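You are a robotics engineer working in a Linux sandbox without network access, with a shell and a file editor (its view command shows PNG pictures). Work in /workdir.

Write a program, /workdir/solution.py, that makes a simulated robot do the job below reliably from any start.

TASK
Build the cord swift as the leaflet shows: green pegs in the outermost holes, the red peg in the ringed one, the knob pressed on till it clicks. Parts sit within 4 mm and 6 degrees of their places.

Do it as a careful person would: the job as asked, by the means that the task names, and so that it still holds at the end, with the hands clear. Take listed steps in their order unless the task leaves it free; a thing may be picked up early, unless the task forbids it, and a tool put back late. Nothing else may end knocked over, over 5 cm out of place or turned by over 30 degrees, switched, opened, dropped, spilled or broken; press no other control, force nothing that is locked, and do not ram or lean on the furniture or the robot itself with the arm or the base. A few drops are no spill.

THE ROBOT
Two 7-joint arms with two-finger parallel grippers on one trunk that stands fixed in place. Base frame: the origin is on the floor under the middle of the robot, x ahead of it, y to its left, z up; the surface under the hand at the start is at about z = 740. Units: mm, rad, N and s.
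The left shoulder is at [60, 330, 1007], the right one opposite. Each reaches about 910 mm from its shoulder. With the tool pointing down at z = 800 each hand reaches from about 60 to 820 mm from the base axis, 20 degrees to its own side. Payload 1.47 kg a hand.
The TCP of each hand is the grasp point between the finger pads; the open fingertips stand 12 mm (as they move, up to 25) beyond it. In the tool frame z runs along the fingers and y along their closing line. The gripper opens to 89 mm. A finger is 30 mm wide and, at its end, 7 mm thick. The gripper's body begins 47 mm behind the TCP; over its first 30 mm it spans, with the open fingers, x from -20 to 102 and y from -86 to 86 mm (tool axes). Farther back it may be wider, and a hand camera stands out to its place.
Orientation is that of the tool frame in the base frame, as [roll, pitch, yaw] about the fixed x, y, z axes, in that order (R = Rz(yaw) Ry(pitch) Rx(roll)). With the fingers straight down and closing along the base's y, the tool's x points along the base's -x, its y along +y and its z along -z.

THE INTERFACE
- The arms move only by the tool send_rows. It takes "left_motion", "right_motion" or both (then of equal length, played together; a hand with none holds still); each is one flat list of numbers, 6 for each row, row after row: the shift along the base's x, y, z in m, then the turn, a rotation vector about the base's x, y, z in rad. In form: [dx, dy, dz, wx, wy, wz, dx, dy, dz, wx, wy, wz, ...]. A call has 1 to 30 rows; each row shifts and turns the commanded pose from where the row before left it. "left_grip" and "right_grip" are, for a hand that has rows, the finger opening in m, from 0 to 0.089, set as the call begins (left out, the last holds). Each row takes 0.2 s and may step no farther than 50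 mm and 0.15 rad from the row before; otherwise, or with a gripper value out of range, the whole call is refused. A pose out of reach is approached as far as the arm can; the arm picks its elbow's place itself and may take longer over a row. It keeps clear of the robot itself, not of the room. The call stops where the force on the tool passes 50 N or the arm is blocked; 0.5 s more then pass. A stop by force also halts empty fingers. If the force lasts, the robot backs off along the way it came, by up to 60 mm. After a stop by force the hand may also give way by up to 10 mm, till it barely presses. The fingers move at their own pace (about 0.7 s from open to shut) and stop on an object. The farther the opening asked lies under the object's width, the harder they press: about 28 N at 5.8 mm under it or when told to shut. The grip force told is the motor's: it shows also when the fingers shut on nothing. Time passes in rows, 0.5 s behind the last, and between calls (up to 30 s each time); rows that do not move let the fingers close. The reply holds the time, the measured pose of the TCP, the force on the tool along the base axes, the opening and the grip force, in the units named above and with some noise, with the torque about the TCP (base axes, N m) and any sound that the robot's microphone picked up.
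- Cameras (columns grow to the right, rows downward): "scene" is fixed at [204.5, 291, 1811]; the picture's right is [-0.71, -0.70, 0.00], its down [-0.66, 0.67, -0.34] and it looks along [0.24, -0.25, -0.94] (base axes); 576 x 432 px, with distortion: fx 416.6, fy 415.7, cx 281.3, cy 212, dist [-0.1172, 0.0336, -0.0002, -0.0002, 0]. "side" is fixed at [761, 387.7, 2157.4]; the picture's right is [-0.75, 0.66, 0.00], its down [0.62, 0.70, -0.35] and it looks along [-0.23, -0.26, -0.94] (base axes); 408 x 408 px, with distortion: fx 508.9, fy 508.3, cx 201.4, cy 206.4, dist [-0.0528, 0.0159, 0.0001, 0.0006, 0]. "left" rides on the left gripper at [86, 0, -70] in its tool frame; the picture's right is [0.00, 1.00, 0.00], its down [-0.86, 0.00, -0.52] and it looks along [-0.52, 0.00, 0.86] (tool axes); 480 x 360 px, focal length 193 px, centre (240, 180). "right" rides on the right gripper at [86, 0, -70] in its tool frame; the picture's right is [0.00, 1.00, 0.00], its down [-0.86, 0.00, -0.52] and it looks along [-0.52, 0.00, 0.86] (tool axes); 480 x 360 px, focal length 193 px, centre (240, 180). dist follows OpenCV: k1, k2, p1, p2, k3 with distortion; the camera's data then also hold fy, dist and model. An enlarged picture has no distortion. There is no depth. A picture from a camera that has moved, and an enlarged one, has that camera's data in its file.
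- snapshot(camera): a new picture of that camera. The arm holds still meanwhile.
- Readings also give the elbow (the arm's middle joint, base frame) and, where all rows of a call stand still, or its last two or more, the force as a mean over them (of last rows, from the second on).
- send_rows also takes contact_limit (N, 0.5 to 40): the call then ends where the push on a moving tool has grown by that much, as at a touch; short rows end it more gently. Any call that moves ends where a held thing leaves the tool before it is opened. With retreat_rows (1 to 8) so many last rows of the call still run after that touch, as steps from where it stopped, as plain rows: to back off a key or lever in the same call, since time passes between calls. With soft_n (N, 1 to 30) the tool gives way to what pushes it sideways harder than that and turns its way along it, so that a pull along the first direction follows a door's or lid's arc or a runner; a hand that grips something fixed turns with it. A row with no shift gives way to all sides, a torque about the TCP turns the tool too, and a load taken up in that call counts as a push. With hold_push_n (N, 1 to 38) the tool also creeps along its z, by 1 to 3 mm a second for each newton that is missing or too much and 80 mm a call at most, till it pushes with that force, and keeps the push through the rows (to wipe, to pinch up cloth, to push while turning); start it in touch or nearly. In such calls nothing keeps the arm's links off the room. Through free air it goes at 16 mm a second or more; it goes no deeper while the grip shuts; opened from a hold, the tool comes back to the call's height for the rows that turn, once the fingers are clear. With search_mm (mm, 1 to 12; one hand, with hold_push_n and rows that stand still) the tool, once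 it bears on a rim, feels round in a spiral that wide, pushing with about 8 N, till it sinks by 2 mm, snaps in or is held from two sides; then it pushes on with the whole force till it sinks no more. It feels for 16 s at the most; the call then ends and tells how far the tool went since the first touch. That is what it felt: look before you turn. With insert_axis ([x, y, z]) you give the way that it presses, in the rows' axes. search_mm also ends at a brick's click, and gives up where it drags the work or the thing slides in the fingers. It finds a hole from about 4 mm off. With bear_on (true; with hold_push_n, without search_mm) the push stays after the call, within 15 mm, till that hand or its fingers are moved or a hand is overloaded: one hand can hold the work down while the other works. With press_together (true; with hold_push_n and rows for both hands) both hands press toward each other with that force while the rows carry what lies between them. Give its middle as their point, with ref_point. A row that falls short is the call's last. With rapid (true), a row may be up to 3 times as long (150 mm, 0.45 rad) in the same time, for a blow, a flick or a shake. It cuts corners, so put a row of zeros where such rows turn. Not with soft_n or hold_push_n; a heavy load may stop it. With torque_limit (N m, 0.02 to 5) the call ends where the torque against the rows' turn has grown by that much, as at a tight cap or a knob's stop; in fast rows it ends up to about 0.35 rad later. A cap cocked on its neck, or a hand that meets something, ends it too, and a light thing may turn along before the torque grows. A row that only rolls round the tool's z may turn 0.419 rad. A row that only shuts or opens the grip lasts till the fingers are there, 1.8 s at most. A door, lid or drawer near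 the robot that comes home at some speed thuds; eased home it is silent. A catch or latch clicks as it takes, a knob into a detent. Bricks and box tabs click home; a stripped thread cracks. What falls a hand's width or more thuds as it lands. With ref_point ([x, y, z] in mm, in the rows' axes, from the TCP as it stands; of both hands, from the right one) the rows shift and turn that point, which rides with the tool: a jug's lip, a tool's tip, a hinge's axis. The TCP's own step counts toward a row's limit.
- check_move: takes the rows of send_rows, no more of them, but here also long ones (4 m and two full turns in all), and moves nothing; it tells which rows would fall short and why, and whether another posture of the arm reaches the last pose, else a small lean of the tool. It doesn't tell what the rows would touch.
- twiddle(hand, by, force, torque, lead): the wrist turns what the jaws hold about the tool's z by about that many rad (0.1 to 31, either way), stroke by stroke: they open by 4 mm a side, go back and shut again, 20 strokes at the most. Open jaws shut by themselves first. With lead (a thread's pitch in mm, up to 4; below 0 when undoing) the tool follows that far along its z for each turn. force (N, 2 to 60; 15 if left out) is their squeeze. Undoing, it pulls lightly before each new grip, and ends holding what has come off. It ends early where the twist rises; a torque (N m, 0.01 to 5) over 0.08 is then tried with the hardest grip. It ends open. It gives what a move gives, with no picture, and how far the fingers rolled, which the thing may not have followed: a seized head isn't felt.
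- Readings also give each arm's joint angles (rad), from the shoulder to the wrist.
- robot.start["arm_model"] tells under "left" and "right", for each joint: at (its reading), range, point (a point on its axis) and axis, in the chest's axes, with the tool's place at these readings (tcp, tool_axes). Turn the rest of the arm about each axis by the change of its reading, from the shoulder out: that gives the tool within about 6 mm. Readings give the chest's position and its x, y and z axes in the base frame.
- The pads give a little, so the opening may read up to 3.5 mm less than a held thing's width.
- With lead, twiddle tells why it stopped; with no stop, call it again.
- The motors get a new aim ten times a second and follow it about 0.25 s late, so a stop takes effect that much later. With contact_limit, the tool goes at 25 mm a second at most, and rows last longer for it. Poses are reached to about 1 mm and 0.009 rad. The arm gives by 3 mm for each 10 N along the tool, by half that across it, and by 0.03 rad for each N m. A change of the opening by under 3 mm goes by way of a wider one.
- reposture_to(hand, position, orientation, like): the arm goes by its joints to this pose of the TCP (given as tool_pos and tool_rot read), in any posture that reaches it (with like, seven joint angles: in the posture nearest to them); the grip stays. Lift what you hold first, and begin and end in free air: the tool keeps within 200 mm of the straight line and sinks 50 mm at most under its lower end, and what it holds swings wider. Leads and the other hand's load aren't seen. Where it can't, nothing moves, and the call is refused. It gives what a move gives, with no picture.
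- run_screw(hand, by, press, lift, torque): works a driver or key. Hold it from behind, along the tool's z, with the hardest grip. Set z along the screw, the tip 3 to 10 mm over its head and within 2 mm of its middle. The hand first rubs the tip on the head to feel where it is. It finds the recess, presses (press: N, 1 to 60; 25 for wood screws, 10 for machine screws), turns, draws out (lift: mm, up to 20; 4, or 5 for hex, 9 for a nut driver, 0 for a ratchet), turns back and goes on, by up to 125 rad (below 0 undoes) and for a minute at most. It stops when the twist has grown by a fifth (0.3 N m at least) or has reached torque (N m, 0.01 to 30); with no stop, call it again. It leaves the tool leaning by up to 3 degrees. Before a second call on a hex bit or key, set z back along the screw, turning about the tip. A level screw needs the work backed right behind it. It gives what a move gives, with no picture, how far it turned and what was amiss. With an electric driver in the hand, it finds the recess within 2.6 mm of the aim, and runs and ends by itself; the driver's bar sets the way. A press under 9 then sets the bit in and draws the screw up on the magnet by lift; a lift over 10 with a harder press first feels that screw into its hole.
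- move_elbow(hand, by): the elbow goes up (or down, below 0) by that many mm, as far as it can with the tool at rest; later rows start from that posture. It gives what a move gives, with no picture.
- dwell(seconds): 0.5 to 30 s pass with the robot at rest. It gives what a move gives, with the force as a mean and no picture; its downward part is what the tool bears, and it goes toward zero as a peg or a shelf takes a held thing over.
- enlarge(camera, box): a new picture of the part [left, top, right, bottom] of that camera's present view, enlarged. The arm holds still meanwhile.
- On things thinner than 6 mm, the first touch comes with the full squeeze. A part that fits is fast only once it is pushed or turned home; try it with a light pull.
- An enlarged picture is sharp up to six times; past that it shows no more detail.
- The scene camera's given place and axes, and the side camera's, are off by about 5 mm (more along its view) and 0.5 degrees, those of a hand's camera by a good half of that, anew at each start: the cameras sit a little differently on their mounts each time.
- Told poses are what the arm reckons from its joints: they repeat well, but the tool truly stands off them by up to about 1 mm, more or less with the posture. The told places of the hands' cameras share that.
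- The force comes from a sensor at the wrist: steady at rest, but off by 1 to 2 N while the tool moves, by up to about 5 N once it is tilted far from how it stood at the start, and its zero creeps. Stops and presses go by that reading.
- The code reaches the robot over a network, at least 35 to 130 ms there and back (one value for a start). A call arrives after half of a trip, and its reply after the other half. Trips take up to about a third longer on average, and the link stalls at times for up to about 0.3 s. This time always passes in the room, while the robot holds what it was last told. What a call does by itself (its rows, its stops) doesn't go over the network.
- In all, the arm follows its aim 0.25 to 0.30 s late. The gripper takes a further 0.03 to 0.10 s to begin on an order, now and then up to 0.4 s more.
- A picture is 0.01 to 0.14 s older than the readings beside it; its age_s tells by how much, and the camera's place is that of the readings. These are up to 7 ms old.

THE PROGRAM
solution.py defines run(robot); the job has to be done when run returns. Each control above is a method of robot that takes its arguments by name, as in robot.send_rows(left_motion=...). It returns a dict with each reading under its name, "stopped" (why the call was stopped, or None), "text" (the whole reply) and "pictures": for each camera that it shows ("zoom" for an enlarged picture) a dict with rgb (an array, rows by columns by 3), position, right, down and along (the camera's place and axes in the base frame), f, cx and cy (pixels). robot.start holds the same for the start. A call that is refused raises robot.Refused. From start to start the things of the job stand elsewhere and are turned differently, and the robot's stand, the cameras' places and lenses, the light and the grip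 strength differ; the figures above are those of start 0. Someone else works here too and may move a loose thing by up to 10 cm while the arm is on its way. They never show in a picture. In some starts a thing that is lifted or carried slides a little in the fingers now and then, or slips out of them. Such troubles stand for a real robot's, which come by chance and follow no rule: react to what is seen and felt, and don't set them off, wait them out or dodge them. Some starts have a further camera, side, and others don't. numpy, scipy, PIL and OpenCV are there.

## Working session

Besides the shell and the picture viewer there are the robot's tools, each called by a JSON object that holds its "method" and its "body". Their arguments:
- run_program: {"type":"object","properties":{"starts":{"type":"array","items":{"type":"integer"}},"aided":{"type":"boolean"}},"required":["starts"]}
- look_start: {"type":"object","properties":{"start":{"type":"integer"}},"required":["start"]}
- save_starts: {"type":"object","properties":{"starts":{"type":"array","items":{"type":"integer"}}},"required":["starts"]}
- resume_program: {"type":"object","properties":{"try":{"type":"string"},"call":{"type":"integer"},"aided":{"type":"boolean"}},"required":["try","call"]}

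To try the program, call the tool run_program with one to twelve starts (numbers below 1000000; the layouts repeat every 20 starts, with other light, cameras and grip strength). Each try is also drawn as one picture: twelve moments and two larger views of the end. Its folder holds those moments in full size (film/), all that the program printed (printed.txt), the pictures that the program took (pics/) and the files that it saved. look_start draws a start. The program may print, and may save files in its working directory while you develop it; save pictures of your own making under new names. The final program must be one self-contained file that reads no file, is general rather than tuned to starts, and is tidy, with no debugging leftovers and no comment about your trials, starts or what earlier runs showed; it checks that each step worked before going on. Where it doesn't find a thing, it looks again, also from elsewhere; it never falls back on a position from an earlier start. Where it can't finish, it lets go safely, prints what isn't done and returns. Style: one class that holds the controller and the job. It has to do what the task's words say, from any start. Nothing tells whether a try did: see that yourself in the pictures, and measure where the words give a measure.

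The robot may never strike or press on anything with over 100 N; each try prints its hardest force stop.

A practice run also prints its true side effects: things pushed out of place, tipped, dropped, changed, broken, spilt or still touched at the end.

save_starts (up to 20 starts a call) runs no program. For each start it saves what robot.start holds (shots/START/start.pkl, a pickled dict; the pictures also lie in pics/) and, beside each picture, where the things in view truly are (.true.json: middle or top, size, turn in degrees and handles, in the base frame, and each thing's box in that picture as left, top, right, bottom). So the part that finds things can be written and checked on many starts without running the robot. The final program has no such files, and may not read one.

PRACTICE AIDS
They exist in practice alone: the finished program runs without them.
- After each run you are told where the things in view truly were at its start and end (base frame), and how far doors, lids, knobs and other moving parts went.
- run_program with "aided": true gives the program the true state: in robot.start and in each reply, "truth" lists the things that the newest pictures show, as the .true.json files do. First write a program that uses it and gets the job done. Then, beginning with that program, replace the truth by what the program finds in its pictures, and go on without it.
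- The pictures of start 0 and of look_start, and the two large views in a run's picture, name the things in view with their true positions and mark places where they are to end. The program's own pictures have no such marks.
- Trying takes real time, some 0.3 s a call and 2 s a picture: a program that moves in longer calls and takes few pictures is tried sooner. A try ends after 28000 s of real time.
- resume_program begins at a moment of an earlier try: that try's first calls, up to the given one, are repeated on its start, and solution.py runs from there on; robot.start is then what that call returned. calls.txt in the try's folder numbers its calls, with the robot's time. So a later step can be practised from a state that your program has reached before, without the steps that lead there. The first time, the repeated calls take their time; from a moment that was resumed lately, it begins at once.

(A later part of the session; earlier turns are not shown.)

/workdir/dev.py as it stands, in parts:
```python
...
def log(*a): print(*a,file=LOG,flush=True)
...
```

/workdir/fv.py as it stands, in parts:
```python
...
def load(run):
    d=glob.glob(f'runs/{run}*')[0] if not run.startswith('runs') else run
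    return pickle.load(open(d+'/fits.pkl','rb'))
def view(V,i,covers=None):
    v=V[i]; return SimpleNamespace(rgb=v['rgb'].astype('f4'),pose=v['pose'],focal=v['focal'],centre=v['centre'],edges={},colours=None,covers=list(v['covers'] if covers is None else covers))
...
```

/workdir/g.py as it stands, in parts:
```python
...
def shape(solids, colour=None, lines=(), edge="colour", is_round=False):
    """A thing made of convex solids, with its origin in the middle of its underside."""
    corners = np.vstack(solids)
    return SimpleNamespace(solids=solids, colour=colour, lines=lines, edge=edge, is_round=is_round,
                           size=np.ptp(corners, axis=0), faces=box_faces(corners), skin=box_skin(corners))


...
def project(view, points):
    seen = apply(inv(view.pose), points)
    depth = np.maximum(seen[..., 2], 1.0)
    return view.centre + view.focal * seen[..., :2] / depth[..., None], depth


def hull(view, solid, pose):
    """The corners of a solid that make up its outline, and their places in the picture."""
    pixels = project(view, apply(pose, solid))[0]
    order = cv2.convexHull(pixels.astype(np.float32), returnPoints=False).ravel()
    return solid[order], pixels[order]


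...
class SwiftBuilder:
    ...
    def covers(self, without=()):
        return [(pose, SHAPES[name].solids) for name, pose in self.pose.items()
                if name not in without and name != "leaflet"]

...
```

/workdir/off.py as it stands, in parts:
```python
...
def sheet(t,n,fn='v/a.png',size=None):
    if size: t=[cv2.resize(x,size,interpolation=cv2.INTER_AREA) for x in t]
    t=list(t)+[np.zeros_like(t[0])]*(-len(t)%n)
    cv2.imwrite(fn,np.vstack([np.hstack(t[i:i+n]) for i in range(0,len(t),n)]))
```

```bash
cd /workdir && sed -n 420,460p part4.py; cat dev.py; cat t4.py t5.py fv.py e3.py lg.sh
```

```text
        name = next(name for name in STEPS if name not in self.built)
        if name not in self.pose:
            raise RuntimeError(f"the {name} was not found")
        if self.site is None:
            self.choose_site()
        goals = self.goals(self.site)
        standing = {part: goals[part] for part in [*self.built, name]}
        for part in self.loose():
            if part != name and self.elbow_room(part, self.pose[part], standing) < ROOM - 6:
                self.shift(part, self.free_spot(part))
                return
        if name == "pale foot":
            if not np.allclose(self.pose[name], self.site):
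                self.shift(name, self.site)
        elif grasp := self.choose_grasp(name, self.pose, goals[name]):
            self.take(name, grasp)
            self.leave(name, grasp)
        else:
            self.shift(name, self.free_spot(name))
            return
        self.built.append(name)

    def run(self):
        for hand in SIDE:
            self.unfold(hand)
            self.calibrate(hand)
            self.park(hand)
        self.survey()
        while len(self.built) < len(STEPS):
            self.advance()
        for hand in SIDE:
            self.park(hand)


def run(robot):
    SwiftBuilder(robot).run()


# ======================= DEV =======================
import pickle, time, traceback
np.set_printoptions(precision=2, suppress=True, linewidth=220)
LOG=open('log.txt','w'); FITS=[]; VIEWS=[]
def log(*a): print(*a,file=LOG,flush=True)
NAMES={'pale swift foot':'pale foot','dark swift foot':'dark foot','pale swift arm':'pale arm','dark swift arm':'dark arm','white spacer':'spacer','brass collar':'collar','steel axle':'axle','yellow ball knob':'knob','short red peg':'red peg','peg block':'block','long green peg':'green'}
_fit=fit_outline
def fit_outline(form,pose,basis,sigma,views,covers,*a,**k):
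    t=time.process_time(); r=_fit(form,pose,basis,sigma,views,covers,*a,**k); Q,q=r[:2]
    name=next((n for n,f in SHAPES.items() if f is form),'other')
    D=inv(basis)@Q@inv(pose)@basis
    log(f'    fit#{len(FITS)} {name} q={q:.2f} d={D[:3,3]} r={np.degrees(Rotation.from_matrix(D[:3,:3]).as_rotvec())} at={Q[:3,3]} yaw={np.degrees(heading(Q)):.1f} t={time.process_time()-t:.1f}')
    FITS.append(dict(name=name,form=form,pose=pose,basis=basis,sigma=sigma,views=[(v.id,list(v.covers)) for v in views],covers=covers,out=Q,share=q))
    return r
class Spy:
    def __init__(s,robot): s.r=robot; s.n=0; s.start=robot.start; s.Refused=robot.Refused; s.truth=None
    def __getattr__(s,name):
        def call(**k):
            r=getattr(s.r,name)(**k); s.n+=1
            if 'truth' in r: s.truth=r['truth']
            extra=[l for l in r['text'].split('\n') if l and not l.startswith(('clock','left','right','chest','truth','stopped in','picture','camera'))] if name not in('snapshot','enlarge') else []
            if extra: log('    TEXT',s.n,extra)
            return r
        return call
class Dev(SwiftBuilder):
    def st(s,h): return f"#{s.robot.n} t={s.state['clock']} {h[0]} p={s.tool(h)[:3,3]} F={np.array(s.state[h+'_ft_force'])} w={s.width(h)}"
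    def look(s,h,part=None):
        v=super().look(h,part); v.id=len(VIEWS)
        VIEWS.append(dict(rgb=v.rgb.astype('u1'),pose=v.pose,focal=v.focal,centre=v.centre,covers=list(v.covers),call=s.robot.n,truth=s.robot.truth,hand=h))
        n=getattr(s,'now',None)
        if s.robot.truth and n and part is None:
            for t in s.robot.truth:
                if NAMES.get(t['name'],'?') in n and (n[0]!='g' or norm(np.array(t['centre'][:2])-s.tool(h)[:2,3])<20): log('    truth',t['name'],t['centre'],t['yaw'],t['tilt'],t['foot_top_z'])
        return v
    def send(s,h,path,grip=None,**k):
        ok=super().send(h,path,grip,**k); e=s.tool(h)-path[-1]; el=np.array(s.state[h+'_elbow'])-SHOULDER[h]; b=bearing(h,s.tool(h))
        side=-el[0]*np.sin(b)+el[1]*np.cos(b)
        if 'hold_push_n' in k or not ok or grip==0 or abs(side)>120 or (k and len(path)>2 and s.held): log('  ',s.st(h),k,f'e={e[:3,3]} r={np.degrees(rotation_between(path[-1],s.tool(h)))}','' if ok else 'STOP '+str(s.state['stopped']).replace('stopped in ','').replace('the force on the tool changed by as much as','')[:110],f'ELBOW {side:.0f} {s.state[h+"_elbow"]}' if abs(side)>120 else '')
        return ok
    def take(s,n,g):
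        s.now=n; log('TAKE',n,s.st(g.hand),f'cost {g.cost:.1f} tilt {np.arccos(min(1,-g.take[2,2])):.2f} at {g.take[:3,3]}'); return super().take(n,g)
    def leave(s,n,*a,**k):
        log('LEAVE',n,f'#{s.robot.n}'); return super().leave(n,*a,**k)
    def survey(s,*a,**k):
        s.now=None; log('SURVEY',f'#{s.robot.n}'); r=super().survey(*a,**k); log('  missing',[n for n in SHAPES if n not in s.pose]); return r
    def advance(s):
        try: return super().advance()
        except RuntimeError as e:
            log('TROUBLE',repr(e),f'#{s.robot.n}'); print('trouble:',e,f'#{s.robot.n}')
            if not s.held:
                s.robot.dwell(seconds=3)
                for h in SIDE: s.park(h)
                old=dict(s.pose); s.survey(); log('TRUTH',s.robot.truth)
                n=next(n for n in STEPS if n not in s.built)
                if 'peg' in n and 'fingers' in str(e):
                    s.pose=old; s.built.append(n); s.pose[n]=s.goals.__func__(SimpleNamespace(built=s.built[:-1],pose=s.pose),s.site)[n]; return
                if 'was' in str(e) and not getattr(s,'tried',0)>2:
                    s.tried=getattr(s,'tried',0)+1
                    if not s.built: s.site=None
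                    return
            raise
def run(robot):
    B=Dev(Spy(robot)); t=time.time()
    try: B.run()
    except Exception: log(traceback.format_exc()); print(traceback.format_exc()[-100:])
    finally:
        log('END',B.built,round(time.time()-t),round(time.process_time()))
        pickle.dump((VIEWS,FITS),open('fits.pkl','wb'))
import g as G,time
from g import *; from off import *
for s in map(int,sys.argv[1:]):
    t0=time.time()
    st=pickle.load(open(f'shots/{s}/start.pkl','rb'))
    B=SwiftBuilder(SimpleNamespace(start=st)); B.find_all(survey(G,s)); TR=truth(G,s)
    print(s,round(time.time()-t0),'missing',[n for n in SHAPES if n not in B.pose],{n:round(float(e),1) for n in B.pose if n in TR and (e:=norm((B.pose[n]-TR[n])[:2,3]))>2.5})
    for n in TR: B.pose.setdefault(n,TR[n])
    pickle.dump((B.table,B.pose),open(f'v/scene{s}.pkl','wb'))
# planner dry run
import g as G,time
from g import *; from off import *
COL={'pale':(120,190,230),'dark':(40,60,110),'white':(200,200,200),'green':(0,160,0),'red':(0,0,255),'yellow':(0,200,255),'wood':(100,150,180),None:(90,90,90)}
def P(p): return np.c_[200-p[:,1]*.3,330-p[:,0]*.3].round().astype('i4')
def show(im,poses,fill=True):
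    for n,T in sorted(poses.items(),key=lambda t:t[1][2,3]):
        q=cv2.convexHull(P(apply(T,np.vstack(SHAPES[n].solids))))
        cv2.fillPoly(im,[q],COL[SHAPES[n].colour]) if fill else cv2.polylines(im,[q],True,(255,0,255) if fill is False else (255,0,0))
class Dry(SwiftBuilder):
    def tool(s,h): return s.T[h].copy()
    def width(s,h): return s.W[h]
    def move(s,h,goal,step=35,grip=None): s.T[h]=goal; s.W[h]=grip or s.W[h]; s.n+=1; s.top=max(s.top,goal[2,3] if s.held else 0)
    def feel(s,h,goal,*a): s.T[h]=goal; return 0
    def grip(s,h,w): s.W[h]=w or s.w
    def look(s,h): return None
    def refit(s,*a): return True
    def track(s,*a): pass
    def look_at_load(s,*a): return []
    def look_closely(s,*a): return []
    def take(s,n,g):
        s.w=SHAPES[n].size[1]; s.top=0; super().take(n,g); s.out+=f" {n[0]}{n.split()[-1][:2]}:{g.hand[0]}{g.cost:.0f}/t{np.arccos(-g.take[2,2]):.2f}".replace('0.','.').replace('/t.00','')
    def let_go(s):
        s.T[s.held.hand]=raised(s.T[s.held.hand],10); super().let_go()
    def shift(s,n,spot):
        s.out+=' MOVE'; super().shift(n,spot)
        if n!='pale foot': show(s.im,{n:spot},0)
for s in map(int,sys.argv[1:]):
    t0=time.time()
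    B=Dry.__new__(Dry); B.T={h:tool_pose((430,320*k,1080)) for h,k in SIDE.items()}; B.W={h:40 for h in SIDE}; B.n=0; B.out='';B.top=0
    SwiftBuilder.__init__(B,SimpleNamespace(start={})); B.table,B.pose=pickle.load(open(f'v/scene{s}.pkl','rb'))
    B.im=im=np.full((290,400,3),255,'u1'); x,y=B.table.size/2
    cv2.polylines(im,[cv2.convexHull(P(apply(B.table.pose,box((-x,x),(-y,y),(0,)))))],True,(0,0,0)); show(im,B.pose); cv2.putText(im,str(s),(5,20),0,.7,(0,0,0),2)
    try:
        B.choose_site(); t1=time.time()-t0
        for k in range(22):
            if len(B.built)<13: B.advance()
    except RuntimeError as e: B.out+=' FAIL '+str(e)
    if B.site is not None: show(im,B.goals(B.site),False)
    print(s,round(t1),round(time.time()-t0),B.out); cv2.imwrite(f'v/p{s}.png',im)
# view fits: python fv.py RUN idx...
import sys,pickle,glob,numpy as np,cv2
from types import SimpleNamespace
import g as G, off
def load(run):
    d=glob.glob(f'runs/{run}*')[0] if not run.startswith('runs') else run
    return pickle.load(open(d+'/fits.pkl','rb'))
def view(V,i,covers=None):
    v=V[i]; return SimpleNamespace(rgb=v['rgb'].astype('f4'),pose=v['pose'],focal=v['focal'],centre=v['centre'],edges={},colours=None,covers=list(v['covers'] if covers is None else covers))
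if __name__=='__main__':
    V,F=load(sys.argv[1]); T=[]
    for k in map(int,sys.argv[2:]):
        f=F[k]
        for i,c in f['views'][:2]:
            v=view(V,i,c); im=off.draw(G,v,[(f['form'],f['out'],f['covers'])],k=2)
            cv2.putText(im,f"{k} {f['name']} {f['share']:.2f}",(5,25),0,.8,(0,255,255),2); T.append(cv2.resize(im,(640,480),interpolation=cv2.INTER_AREA))
    off.sheet(T,min(len(T),4 if len(T)>6 else 2 if len(T)<5 else 3))
import fv,g as G,numpy as np,off,sys,time
from g import *
np.set_printoptions(precision=2,suppress=True,linewidth=220)
V,F=fv.load(sys.argv[1]); T=[]
for k in map(int,sys.argv[2:]):
    f=F[k]; vs=[fv.view(V,*v) for v in f['views']]; t=time.time()
    Q,q=fit_outline(SHAPES[f['name']],f['pose'],f['basis'],f['sigma'],vs,f['covers'])
    D=inv(f['basis'])@Q@inv(f['pose'])@f['basis']
    print(k,f['name'],f"{f['share']:.2f}->{q:.2f}",f['out'][:3,3],Q[:3,3],np.degrees(Rotation.from_matrix(D[:3,:3]).as_rotvec()),round(time.time()-t,1))
    T+=[cv2.resize(off.draw(G,v,[(SHAPES[f['name']],Q,f['covers'])]),(640,480),interpolation=cv2.INTER_AREA) for v in vs[:2]]
off.sheet(T[:8],4)
# lg.sh RUN START from-pattern [lines]
awk -v p="$3" 'index($0,p){f=1} f' runs/$1_start$2/log.txt | head -${4:-30} | sed "s/{.contact_limit.: \([0-9.]*\)}/L\1/; s/{.hold_push_n.*}/PUSH/; s/(right hand)://; s/(left hand)://; s/  */ /g; s/\[ /[/g; s/ t=[0-9.]*//; s/ w=/ w/; s/ r=\[[^]]*\] STOP/ STOP/" | cut -c1-${5:-140}
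```

View /workdir/start0/pics/000_scene.png

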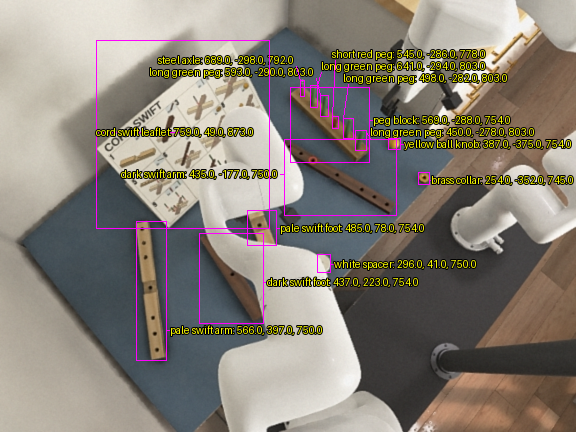

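```bash
cd /workdir && ls runs runs/014_start8 runs/014_start8/pics | head -120; cat lay.py; cat dbg.py
```

```text
runs:
002_start1
003_start0
004_start0
005_start0
006_start1
007_start1
008_start0
008_start13
008_start16
008_start19
008_start5
008_start6
008_start7
008_start8
009_start1
010_start1
010_start10
010_start11
010_start12
010_start14
010_start15
010_start17
010_start18
010_start2
010_start3
010_start4
010_start9
011_start15
012_start5
013_start5
014_start0
014_start1
014_start10
014_start11
014_start12
014_start13
014_start2
014_start3
014_start4
014_start7
014_start8
014_start9

runs/014_start8:
calls.txt
film
film.png
fits.pkl
log.txt
pics
printed.txt
solution.py

runs/014_start8/pics:
000_left.json
000_left.png
000_right.json
000_right.png
000_scene.json
000_scene.png
000_side.json
000_side.png
008_zoom.json
008_zoom.png
009_zoom.json
009_zoom.png
021_zoom.json
021_zoom.png
022_zoom.json
022_zoom.png
027_left.json
027_left.png
029_left.json
029_left.png
032_left.json
032_left.png
037_right.json
037_right.png
039_right.json
039_right.png
042_right.json
042_right.png
047_right.json
047_right.png
048_zoom.json
048_zoom.png
057_right.json
057_right.png
058_zoom.json
058_zoom.png
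066_right.json
066_right.png
067_zoom.json
067_zoom.png
072_left.json
072_left.png
073_zoom.json
073_zoom.png
082_left.json
082_left.png
083_zoom.json
083_zoom.png
093_left.json
093_left.png
094_zoom.json
094_zoom.png
101_right.json
101_right.png
102_zoom.json
102_zoom.png
120_left.json
120_left.png
123_left.json
123_left.png
125_left.json
125_left.png
129_right.json
129_right.png
132_right.json
import json,glob,pickle,numpy as np,cv2
def things(s):
    T={}
    for f in glob.glob(f'/workdir/shots/{s}/pics/*.true.json'):
        for t in json.load(open(f))['things']:
            T[(t['name'],tuple(t['centre']))]=t
    return list(T.values())
if __name__=='__main__':
    tiles=[]
    col={'pale swift foot':(120,190,230),'dark swift foot':(40,60,110),'pale swift arm':(150,220,250),'dark swift arm':(60,60,170),'white spacer':(200,200,200),'long green peg':(0,160,0),'short red peg':(0,0,255),'brass collar':(0,140,200),'steel axle':(90,90,90),'yellow ball knob':(0,220,255),'cord swift leaflet':(255,200,200),'peg block':(100,150,180)}
    for s in range(20):
        im=np.full((330,400,3),255,np.uint8)
        def P(x,y): return (int(200-y*0.28),int(320-x*0.28))
        for sy in (330,-330):
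            cv2.circle(im,P(60,sy),int(760*.28),(220,220,220),1); cv2.circle(im,P(60,sy),4,(0,0,0),-1)
        T=[t for t in things(s) if 'size' in t]
        T.sort(key=lambda t:-t['size'][0]*t['size'][1])
        for t in T:
            a=np.radians(t['yaw']);c=t['centre'];L,W=t['size'][:2]
            pts=[P(c[0]+i*L/2*np.cos(a)-j*W/2*np.sin(a),c[1]+i*L/2*np.sin(a)+j*W/2*np.cos(a)) for i,j in((1,1),(1,-1),(-1,-1),(-1,1))]
            cv2.fillPoly(im,[np.array(pts)],col.get(t['name'],(255,0,255)))
            if t['name'] not in col: print(s,t)
        cv2.putText(im,str(s),(5,20),0,.7,(0,0,0),2)
        cv2.rectangle(im,(0,0),(399,329),(0,0,0),1)
        tiles.append(im)
        st=pickle.load(open(f'/workdir/shots/{s}/start.pkl','rb'))
        print(s,len(T),list(st['pictures']),st['pictures']['scene']['position'],st['pictures']['scene']['rgb'].shape, set((t['name'][:10],tuple(t['size']),t['foot_top_z'][0],t['tilt']) for t in T)-set((t['name'][:10],tuple(t['size']),t['foot_top_z'][0],t['tilt']) for t in things(0)))
    cv2.imwrite('v/lay.png',np.vstack([np.hstack(tiles[i*4:i*4+4]) for i in range(5)]))
import pickle,cv2,numpy as np
from types import SimpleNamespace
from scipy.spatial.transform import Rotation
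def told(p):
    T=np.eye(4); R=np.c_[p['right'],p['down'],p['along']]; T[:3,:3]=Rotation.from_matrix(R).as_matrix(); T[:3,3]=p['position']; return T
def mkview(p,fix=np.eye(4),off=.5):
    return SimpleNamespace(rgb=p['rgb'].astype('f4'),pose=told(p)@fix,f=p['f'],centre=np.array([p['cx'],p['cy']])-off,maps={})
def tool(st,h):
    T=np.eye(4);T[:3,3]=st[h+'_tool_pos']; T[:3,:3]=Rotation.from_euler('xyz',st[h+'_tool_rot']).as_matrix(); return T
def draw(G,view,shape,pose,covers=(),k=1,im=None,gamma=.7):
    if im is None:
        im=cv2.resize((255*(view.rgb[:,:,::-1]/255)**gamma).astype('u1'),None,fx=k,fy=k,interpolation=cv2.INTER_CUBIC)
    P,n,rim=G.outline(view,shape,pose,covers)
    if len(P):
        for u in G.project(view,G.apply(pose,P))[0]:
            cv2.circle(im,tuple(np.round(((u+.5)*k-.5)*8).astype(int)),6,(255,0,255),-1,cv2.LINE_AA,3)
    return im
def sheet(t,n,fn='v/a.png',size=None):
    if size: t=[cv2.resize(x,size,interpolation=cv2.INTER_AREA) for x in t]
    t=list(t)+[np.zeros_like(t[0])]*(-len(t)%n)
    cv2.imwrite(fn,np.vstack([np.hstack(t[i:i+n]) for i in range(0,len(t),n)]))
```

```bash
cd /workdir && cat off.py; cat > q1.py <<'E'
import fv,glob,pickle,numpy as np,collections,cv2
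S=collections.defaultdict(list)
for d in sorted(glob.glob('runs/014_*')):
    V,F=pickle.load(open(d+'/fits.pkl','rb'))
    for f in F:
        s=tuple(f['sigma']); k='survey' if len(f['views'])>2 else 'hover' if s[0]==3 else 'hand' if s[1]==.3 else 'after' if s[0]==1.5 else 'track' if s[2]<1 and s[0]==4 else 'sup' if s[0]==.7 else 'cal'
        S[k,f['name'].rstrip(' 1234')].append(f['share'])
for k in sorted(S): print(k,len(S[k]),np.round(sorted(S[k])[:5],2),round(np.median(S[k]),2))
V,F=fv.load('014_start8'); T=[]
import g as G
for v in range(len(V)-6,len(V)):
    w=fv.view(V,v); t=[x for x in V[v]['truth'] if 'axle' in x['name']]
    if t: c=np.array(t[0]['centre'],float); print(t[0])
    u=G.project(w,c[None])[0][0]; im=cv2.getRectSubPix(w.rgb,(80,60),tuple(map(float,u))); T.append(cv2.resize(im[:,:,::-1].astype('u1'),(400,300),interpolation=cv2.INTER_CUBIC))
import off; off.sheet(T,3); print([v['rgb'].shape for v in V[:12]])
E
python q1.py
```

```text
# offline helpers: load survey views with calibration
import pickle,glob,sys,numpy as np,cv2
from types import SimpleNamespace
from scipy.spatial.transform import Rotation
from lay import things
def told(p):
    T=np.eye(4); R=np.c_[p['right'],p['down'],p['along']]; T[:3,:3]=Rotation.from_matrix(R).as_matrix(); T[:3,3]=p['position']; return T
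def tool(st,h):
    T=np.eye(4);T[:3,3]=st[h+'_tool_pos']; T[:3,:3]=Rotation.from_euler('xyz',st[h+'_tool_rot']).as_matrix(); return T
def mkview(G,e,fix=np.eye(4)):
    p=e['pic']; T=tool(e['state'],e['hand'])
    return SimpleNamespace(rgb=p['rgb'].astype('f4'),pose=told(p)@fix,focal=p['f'],centre=np.array([p['cx'],p['cy']])-.5,edges={},colours=None,covers=[(T,G.gripper_solids(e['state'][e['hand']+'_width']))],tool=T)
def calib(G,E):
    V=[mkview(G,e) for e in E]; T=V[0].tool
    for v in V: v.covers=[]
    B=T@G.frame((86,0,-70))@G.frame(turn=(0,-.8,0))@G.frame((0,0,100))
    Q=T
    for sg in ([4,4,5,1e-4,1e-4,1e-4],[1,1,1,.005,.005,.005]):
        Q,q=G.fit_outline(G.open_fingers(),Q,B,sg,V,[(T,[G.box((-20,20),(s*36,s*64),(-60,-20)) for s in(1,-1)])])
    C=V[0].pose
    return G.inv(C)@T@G.inv(Q)@C,q
def logs(s): return pickle.load(open((glob.glob(f'runs/008_start{s}/log.pkl')+glob.glob(f'runs/010_start{s}/log.pkl'))[0],'rb'))
def survey(G,s):
    L=logs(s)
    try: F=pickle.load(open(f'v/fix{s}.pkl','rb'))
    except Exception:
        F={}
        for h in('left','right'):
            F[h],q=calib(G,[e for e in L if e['hand']==h and e['tag'][0]=='f']); print(s,h,round(q,2),F[h][:3,3].round(1))
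        pickle.dump(F,open(f'v/fix{s}.pkl','wb'))
    return [mkview(G,e,F[e['hand']]) for e in L if e['tag'][0]=='s']
NAMES={'pale swift foot':'pale foot','dark swift foot':'dark foot','pale swift arm':'pale arm','dark swift arm':'dark arm','white spacer':'spacer','brass collar':'collar','steel axle':'axle','yellow ball knob':'knob','short red peg':'red peg','peg block':'block','cord swift leaflet':'leaflet'}
def truth(G,s):
    out={};k=0
    for t in sorted(things(s),key=lambda t:t.get('centre',[0])[0]):
        if t['name']=='long green peg': k+=1; n=f'green peg {k}'
        elif t['name'] in NAMES: n=NAMES[t['name']]
        else: continue
        out[n]=G.upright(*t['centre'][:2],t['foot_top_z'][0],np.radians(t['yaw']+(90 if n=='leaflet' else 0)))
    return out
def draw(G,view,items,k=2,gamma=.7,covers=[]):
    im=cv2.resize((255*(view.rgb[:,:,::-1]/255)**gamma).astype('u1'),None,fx=k,fy=k,interpolation=cv2.INTER_CUBIC)
    for form,pose,*c in items:
        P,n,rim=G.outline(view,form,pose,c[0] if c else covers)
        for u in G.project(view,P)[0]:
            cv2.circle(im,tuple(np.round(((u+.5)*k-.5)*8).astype(int)),7,(255,0,255),-1,cv2.LINE_AA,3)
    return im
def sheet(t,n,fn='v/a.png',size=None):
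    if size: t=[cv2.resize(x,size,interpolation=cv2.INTER_AREA) for x in t]
    t=list(t)+[np.zeros_like(t[0])]*(-len(t)%n)
    cv2.imwrite(fn,np.vstack([np.hstack(t[i:i+n]) for i in range(0,len(t),n)]))
('after', 'axle') 10 [0.81 0.88 0.89 0.9  0.9 ] 0.91
('after', 'collar') 12 [0.83 0.85 0.86 0.86 0.87] 0.87
('after', 'dark arm') 11 [0.79 0.85 0.85 0.87 0.87] 0.88
('after', 'dark foot') 12 [0.8  0.84 0.88 0.9  0.9 ] 0.91
('after', 'green peg') 24 [0.14 0.27 0.53 0.64 0.64] 0.74
('after', 'knob') 10 [0.74 0.76 0.79 0.8  0.86] 0.86
('after', 'pale arm') 9 [0.61 0.61 0.63 0.66 0.7 ] 0.7
('after', 'pale foot') 12 [0.7  0.77 0.79 0.8  0.81] 0.82
('after', 'spacer') 13 [0.91 0.93 0.94 0.96 0.96] 0.97
('cal', 'other') 48 [0.81 0.82 0.82 0.82 0.82] 0.97
('hand', 'axle') 13 [0.75 0.85 0.87 0.88 0.89] 0.92
('hand', 'collar') 12 [0.6  0.9  0.92 0.92 0.93] 0.94
('hand', 'dark arm') 11 [0.85 0.85 0.88 0.88 0.94] 0.94
('hand', 'dark foot') 12 [0.68 0.76 0.79 0.85 0.9 ] 0.9
('hand', 'green peg') 24 [0.59 0.92 0.94 0.94 0.95] 0.98
('hand', 'knob') 10 [0.89 0.9  0.96 0.97 0.98] 0.98
('hand', 'pale arm') 9 [0.75 0.8  0.8  0.82 0.84] 0.84
('hand', 'pale foot') 12 [0.79 0.8  0.84 0.85 0.86] 0.87
('hand', 'red peg') 14 [0.76 0.78 0.8  0.8  0.81] 0.87
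('hand', 'spacer') 13 [0.74 0.86 0.86 0.87 0.88] 0.89
('hover', 'axle') 12 [0.82 0.86 0.86 0.88 0.9 ] 0.91
('hover', 'collar') 12 [0.81 0.83 0.87 0.88 0.9 ] 0.9
('hover', 'dark arm') 11 [0.83 0.87 0.91 0.92 0.94] 0.94
('hover', 'dark foot') 13 [0.07 0.7  0.86 0.94 0.95] 0.96
('hover', 'green peg') 25 [0.94 0.94 0.96 0.97 0.97] 0.99
('hover', 'knob') 11 [0.02 0.91 0.94 0.95 0.97] 0.97
('hover', 'pale arm') 10 [0.65 0.67 0.7  0.71 0.74] 0.74
('hover', 'pale foot') 12 [0.72 0.74 0.76 0.77 0.79] 0.82
('hover', 'red peg') 6 [0.88 0.89 0.91 0.93 0.96] 0.92
('hover', 'spacer') 13 [0.89 0.89 0.91 0.92 0.92] 0.92
('sup', 'dark arm') 39 [0.65 0.66 0.67 0.68 0.7 ] 0.81
('sup', 'dark foot') 32 [0.74 0.77 0.82 0.83 0.85] 0.89
('sup', 'pale arm') 21 [0.61 0.67 0.68 0.68 0.7 ] 0.81
('sup', 'pale foot') 12 [0.78 0.81 0.81 0.85 0.85] 0.89
('survey', 'block') 20 [0.22 0.6  0.6  0.61 0.61] 0.71
('survey', 'collar') 30 [0.29 0.3  0.31 0.32 0.33] 0.57
('survey', 'dark arm') 30 [0.27 0.28 0.29 0.31 0.31] 0.43
('survey', 'dark foot') 26 [0.25 0.28 0.3  0.32 0.33] 0.51
('survey', 'knob') 15 [0.58 0.62 0.67 0.67 0.71] 0.79
('survey', 'pale arm') 29 [0.27 0.27 0.28 0.28 0.29] 0.52
('survey', 'pale foot') 24 [0.32 0.35 0.35 0.36 0.39] 0.47
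('survey', 'spacer') 24 [0.05 0.15 0.2  0.26 0.29] 0.64
('track', 'other') 108 [0.25 0.27 0.35 0.36 0.47] 0.79
{'name': 'steel axle', 'centre': [559.0, -91.0, 758.0], 'size': [10.0, 10.0, 87.0], 'yaw': 128.0, 'tilt': 71, 'foot_top_z': [738.0, 779.0]}
{'name': 'steel axle', 'centre': [559.0, -91.0, 758.0], 'size': [10.0, 10.0, 87.0], 'yaw': 128.0, 'tilt': 71, 'foot_top_z': [738.0, 779.0]}
{'name': 'steel axle', 'centre': [559.0, -91.0, 758.0], 'size': [10.0, 10.0, 87.0], 'yaw': 128.0, 'tilt': 71, 'foot_top_z': [738.0, 779.0]}
{'name': 'steel axle', 'centre': [559.0, -91.0, 758.0], 'size': [10.0, 10.0, 87.0], 'yaw': 128.0, 'tilt': 71, 'foot_top_z': [738.0, 779.0]}
{'name': 'steel axle', 'centre': [559.0, -91.0, 758.0], 'size': [10.0, 10.0, 87.0], 'yaw': 128.0, 'tilt': 71, 'foot_top_z': [738.0, 779.0]}
{'name': 'steel axle', 'centre': [559.0, -91.0, 758.0], 'size': [10.0, 10.0, 87.0], 'yaw': 128.0, 'tilt': 71, 'foot_top_z': [738.0, 779.0]}
[(360, 480, 3), (360, 480, 3), (360, 480, 3), (360, 480, 3), (360, 480, 3), (360, 480, 3), (360, 480, 3), (360, 480, 3), (360, 480, 3), (360, 480, 3), (360, 480, 3), (360, 480, 3)]
```

View /workdir/v/a.png

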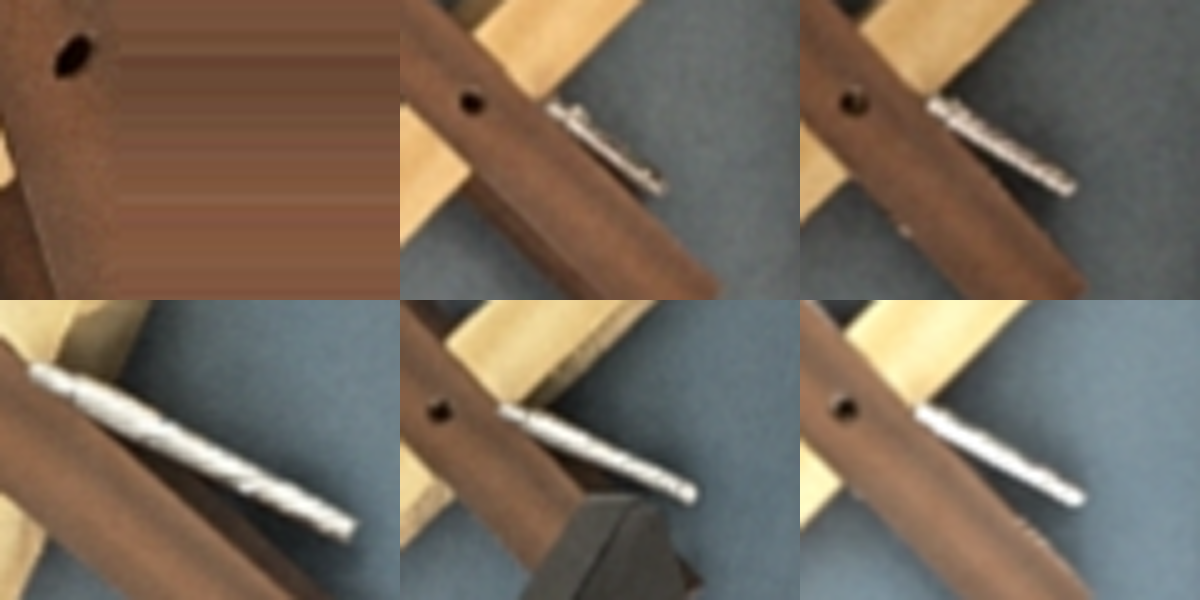

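```bash
cd /workdir && mkdir -p old && cp part*.py dev.py old/ && grep -h "TEXT" runs/014_start*/log.txt | sed 's/TEXT [0-9]*//' | sed 's/[0-9.]\+/N/g' | sort | uniq -c | sort -rn | head -20 | cut -c1-220
cat > q2.py <<'E'
import fv,glob,pickle,numpy as np,cv2,g as G
from g import *
np.set_printoptions(precision=2,suppress=True,linewidth=200)
# colour features of parts in hover views
import collections
C=collections.defaultdict(list)
for d in sorted(glob.glob('runs/014_*')):
    V,F=pickle.load(open(d+'/fits.pkl','rb'))
    for f in F:
        if f['sigma'][0]==3 and len(f['views'])==2 and f['share']>.6:
            v=fv.view(V,*f['views'][0]); form=f['form']; m=np.zeros(v.rgb.shape[:2],'u1')
            for s in form.solids: cv2.fillConvexPoly(m,np.rint(hull(v,s,f['out'])[1]).astype('i4'),1)
            for p,ss in v.covers+f['covers']:
                for s in ss:
                    if p is v.covers[0][0]: cv2.fillConvexPoly(m,np.rint(hull(v,s,p)[1]).astype('i4'),0)
            m=cv2.erode(m,np.ones((3,3)))>0
            rgb=v.rgb+4; mid=rgb[:180].reshape(-1,3); bl=mid[:,2]/mid[:,0]; t=np.median(mid[bl>.87*np.percentile(bl,92)],0)
            r,g,b=np.log(rgb[m]/t).T
            if m.sum()>20: C[f['name'].rstrip(' 1234')].append(np.percentile(np.c_[r-b,r-g,(r+g+b)/3],[15,50,85],axis=0).T)
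for k,a in C.items(): a=np.array(a); print(k.ljust(10),len(a),'med',np.median(a,0).ravel(),'lo',a[:,:,1].min(0),'hi',a[:,:,1].max(0))
E
python q2.py
```

```text
      8      ['heard: snap']
      3      ['heard: pop']
      2      ['heard: thud']
pale foot  12 med [0.62 0.69 0.75 0.25 0.27 0.31 0.36 0.44 0.5 ] lo [0.6  0.2  0.36] hi [0.73 0.32 0.53]
dark foot  12 med [ 0.61  0.7   0.78  0.35  0.4   0.44 -0.3  -0.2  -0.11] lo [ 0.68  0.39 -0.26] hi [ 0.75  0.42 -0.15]
axle       12 med [ 0.31  0.59  0.79  0.17  0.3   0.36 -0.32 -0.11  0.2 ] lo [ 0.53  0.28 -0.21] hi [ 0.75  0.35 -0.01]
dark arm   11 med [ 0.59  0.68  0.75  0.34  0.39  0.42 -0.35 -0.24 -0.13] lo [ 0.64  0.37 -0.32] hi [ 0.71  0.4  -0.12]
spacer     13 med [0.3  0.35 0.38 0.15 0.17 0.18 0.26 0.64 0.65] lo [0.22 0.09 0.51] hi [0.38 0.21 0.74]
pale arm   10 med [0.66 0.71 0.77 0.27 0.3  0.33 0.25 0.42 0.49] lo [0.67 0.28 0.37] hi [0.72 0.32 0.48]
collar     12 med [ 0.99  1.36  1.45  0.34  0.42  0.45 -1.   -0.08  0.  ] lo [ 1.19  0.36 -0.25] hi [1.42 0.44 0.26]
knob       10 med [ 1.24  1.49  1.58  0.35  0.42  0.44 -0.19 -0.    0.18] lo [ 1.44  0.39 -0.06] hi [1.53 0.43 0.13]
green peg  25 med [ 0.37  0.41  0.57 -0.17 -0.13  0.01 -0.33 -0.24 -0.1 ] lo [ 0.36 -0.15 -0.4 ] hi [ 0.45 -0.1  -0.13]
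red peg    6 med [ 1.06  1.35  1.46  0.7   0.91  0.96 -0.56 -0.41 -0.13] lo [ 1.33  0.91 -0.51] hi [ 1.39  0.91 -0.36]
```

```bash
cd /workdir && sh lg.sh 014 3 "TAKE green peg 1" 26 190; python - <<'E'
import pickle
st=pickle.load(open('/workdir/shots/0/start.pkl','rb')); print(list(st))
E
```

```text
TAKE green peg 1 #235 l p=[430.4 319.6 1079.9] F=[-0.5 -0.1 0.2] w39.5 cost 2.5 tilt 0.30 at [-1.22 1.22 108.28]
 truth long green peg [506.0, -243.0, 803.0] -89.0 0 [748.0, 858.0]
 fit#58 green peg 1 q=1.00 d=[-0.14 -0.59 0. ] r=[0.02 0.03 0. ] at=[506.44 -241.79 748. ] yaw=0.5
 #244 l p=[505. -241.4 856.6] F=[0. -0.3 0.9] w14.1 {} e=[0.7 -0.1 0.8] r=[0. 0. 0.] 
LEAVE green peg 1 #245
 truth long green peg [691.0, 144.0, 892.0] -60.0 0 [837.0, 947.0]
 fit#59 green peg 1 q=0.94 d=[0.22 0.53 0.51] r=[0.14 -0.79 0.04] at=[690.1 144.46 837.13] yaw=29.5
 fit#60 other q=0.65 d=[-0.73 -1.03 0. ] r=[-0. 0. 0.49] at=[577.06 31.25 788. ] yaw=45.0
 fit#61 pale arm q=0.68 d=[-0.03 -0.08 0. ] r=[-0. 0. 0.04] at=[577.1 31.17 788. ] yaw=45.1
 #253 l p=[689. 145.8 893.6] F=[0. 0.3 2. ] w14.1 L3.5 e=[0.9 0.26 5.95] STOP row 8 was asked; the commanded pose now lies on the row's line, as far along as the tool got 
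 #254 l p=[688.4 145.2 890.5] F=[1. 1. 3.2] w14.1 PUSH e=[-0.6 -0.6 -3.1] r=[-0.12 -0.03 0.08] 
 truth long green peg [690.0, 143.0, 849.0] -56.0 0 [794.0, 904.0]
 fit#62 green peg 1 q=0.64 d=[-1.68 0.33 0. ] r=[-0. 0. 0.] at=[688.96 144.07 782. ] yaw=30.0
TAKE green peg 2 #259 r p=[430.3 -320.5 1080.5] F=[0.2 -0.4 0.3] w39.9 cost 0.0 tilt 0.00 at [0. 0. 104.96]
 #261 l p=[429.2 319.4 1078.9] F=[0. -0.2 0.3] w39.5 {} e=[-0.8 -0.6 -1.1] r=[0.03 -0.29 -0.29] ELBOW 125 [27.1, 455.9, 1274.9]
 truth long green peg [554.0, -242.0, 803.0] -89.0 0 [748.0, 858.0]
 fit#63 green peg 2 q=0.99 d=[0.05 -0.59 -0. ] r=[0.2 -0.1 0. ] at=[554.63 -241.36 748. ] yaw=0.5
 #268 r p=[554.6 -241.6 852.9] F=[-0.9 -0.6 1.8] w14.1 {} e=[0.6 0.3 0.3] r=[-0.12 0.06 -0.11] 
LEAVE green peg 2 #269
 truth long green peg [464.0, -82.0, 893.0] -60.0 1 [838.0, 948.0]
 fit#64 green peg 2 q=1.00 d=[1.32 -0.3 -1.03] r=[0.23 -0.26 0. ] at=[464.12 -80.65 839.07] yaw=30.1
 fit#65 other q=0.65 d=[-0.11 0.2 0. ] r=[0. 0. -0.24] at=[576.88 31.24 788. ] yaw=44.8
 fit#66 pale arm q=0.73 d=[-0.33 0.38 0. ] r=[-0. 0. 0.14] at=[576.38 31.27 788. ] yaw=45.0
 #276 r p=[462. -83. 889.1] F=[-0.7 -0.6 1.9] w14.1 L3.5 e=[-0.1 -0.32 6.17] STOP row 8 was asked; the commanded pose now lies on the row's line, as far along as the tool got 
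 #277 r p=[462. -83.6 885.4] F=[-2.4 -1.7 4.1] w14.1 PUSH e=[0. -0.6 -3.7] r=[-0.06 0.1 -0. ] 
 truth long green peg [464.0, -83.0, 849.0] -56.0 0 [794.0, 904.0]
['stopped', 'text', 'clock', 'left_tool_pos', 'left_tool_rot', 'left_ft_force', 'left_wrist_torque', 'left_width', 'left_gripper_force', 'left_joint angles', 'left_elbow', 'right_tool_pos', 'right_tool_rot', 'right_ft_force', 'right_wrist_torque', 'right_width', 'right_gripper_force', 'right_joint angles', 'right_elbow', 'chest position', 'chest axes', 'pictures', 'arm_model']
```

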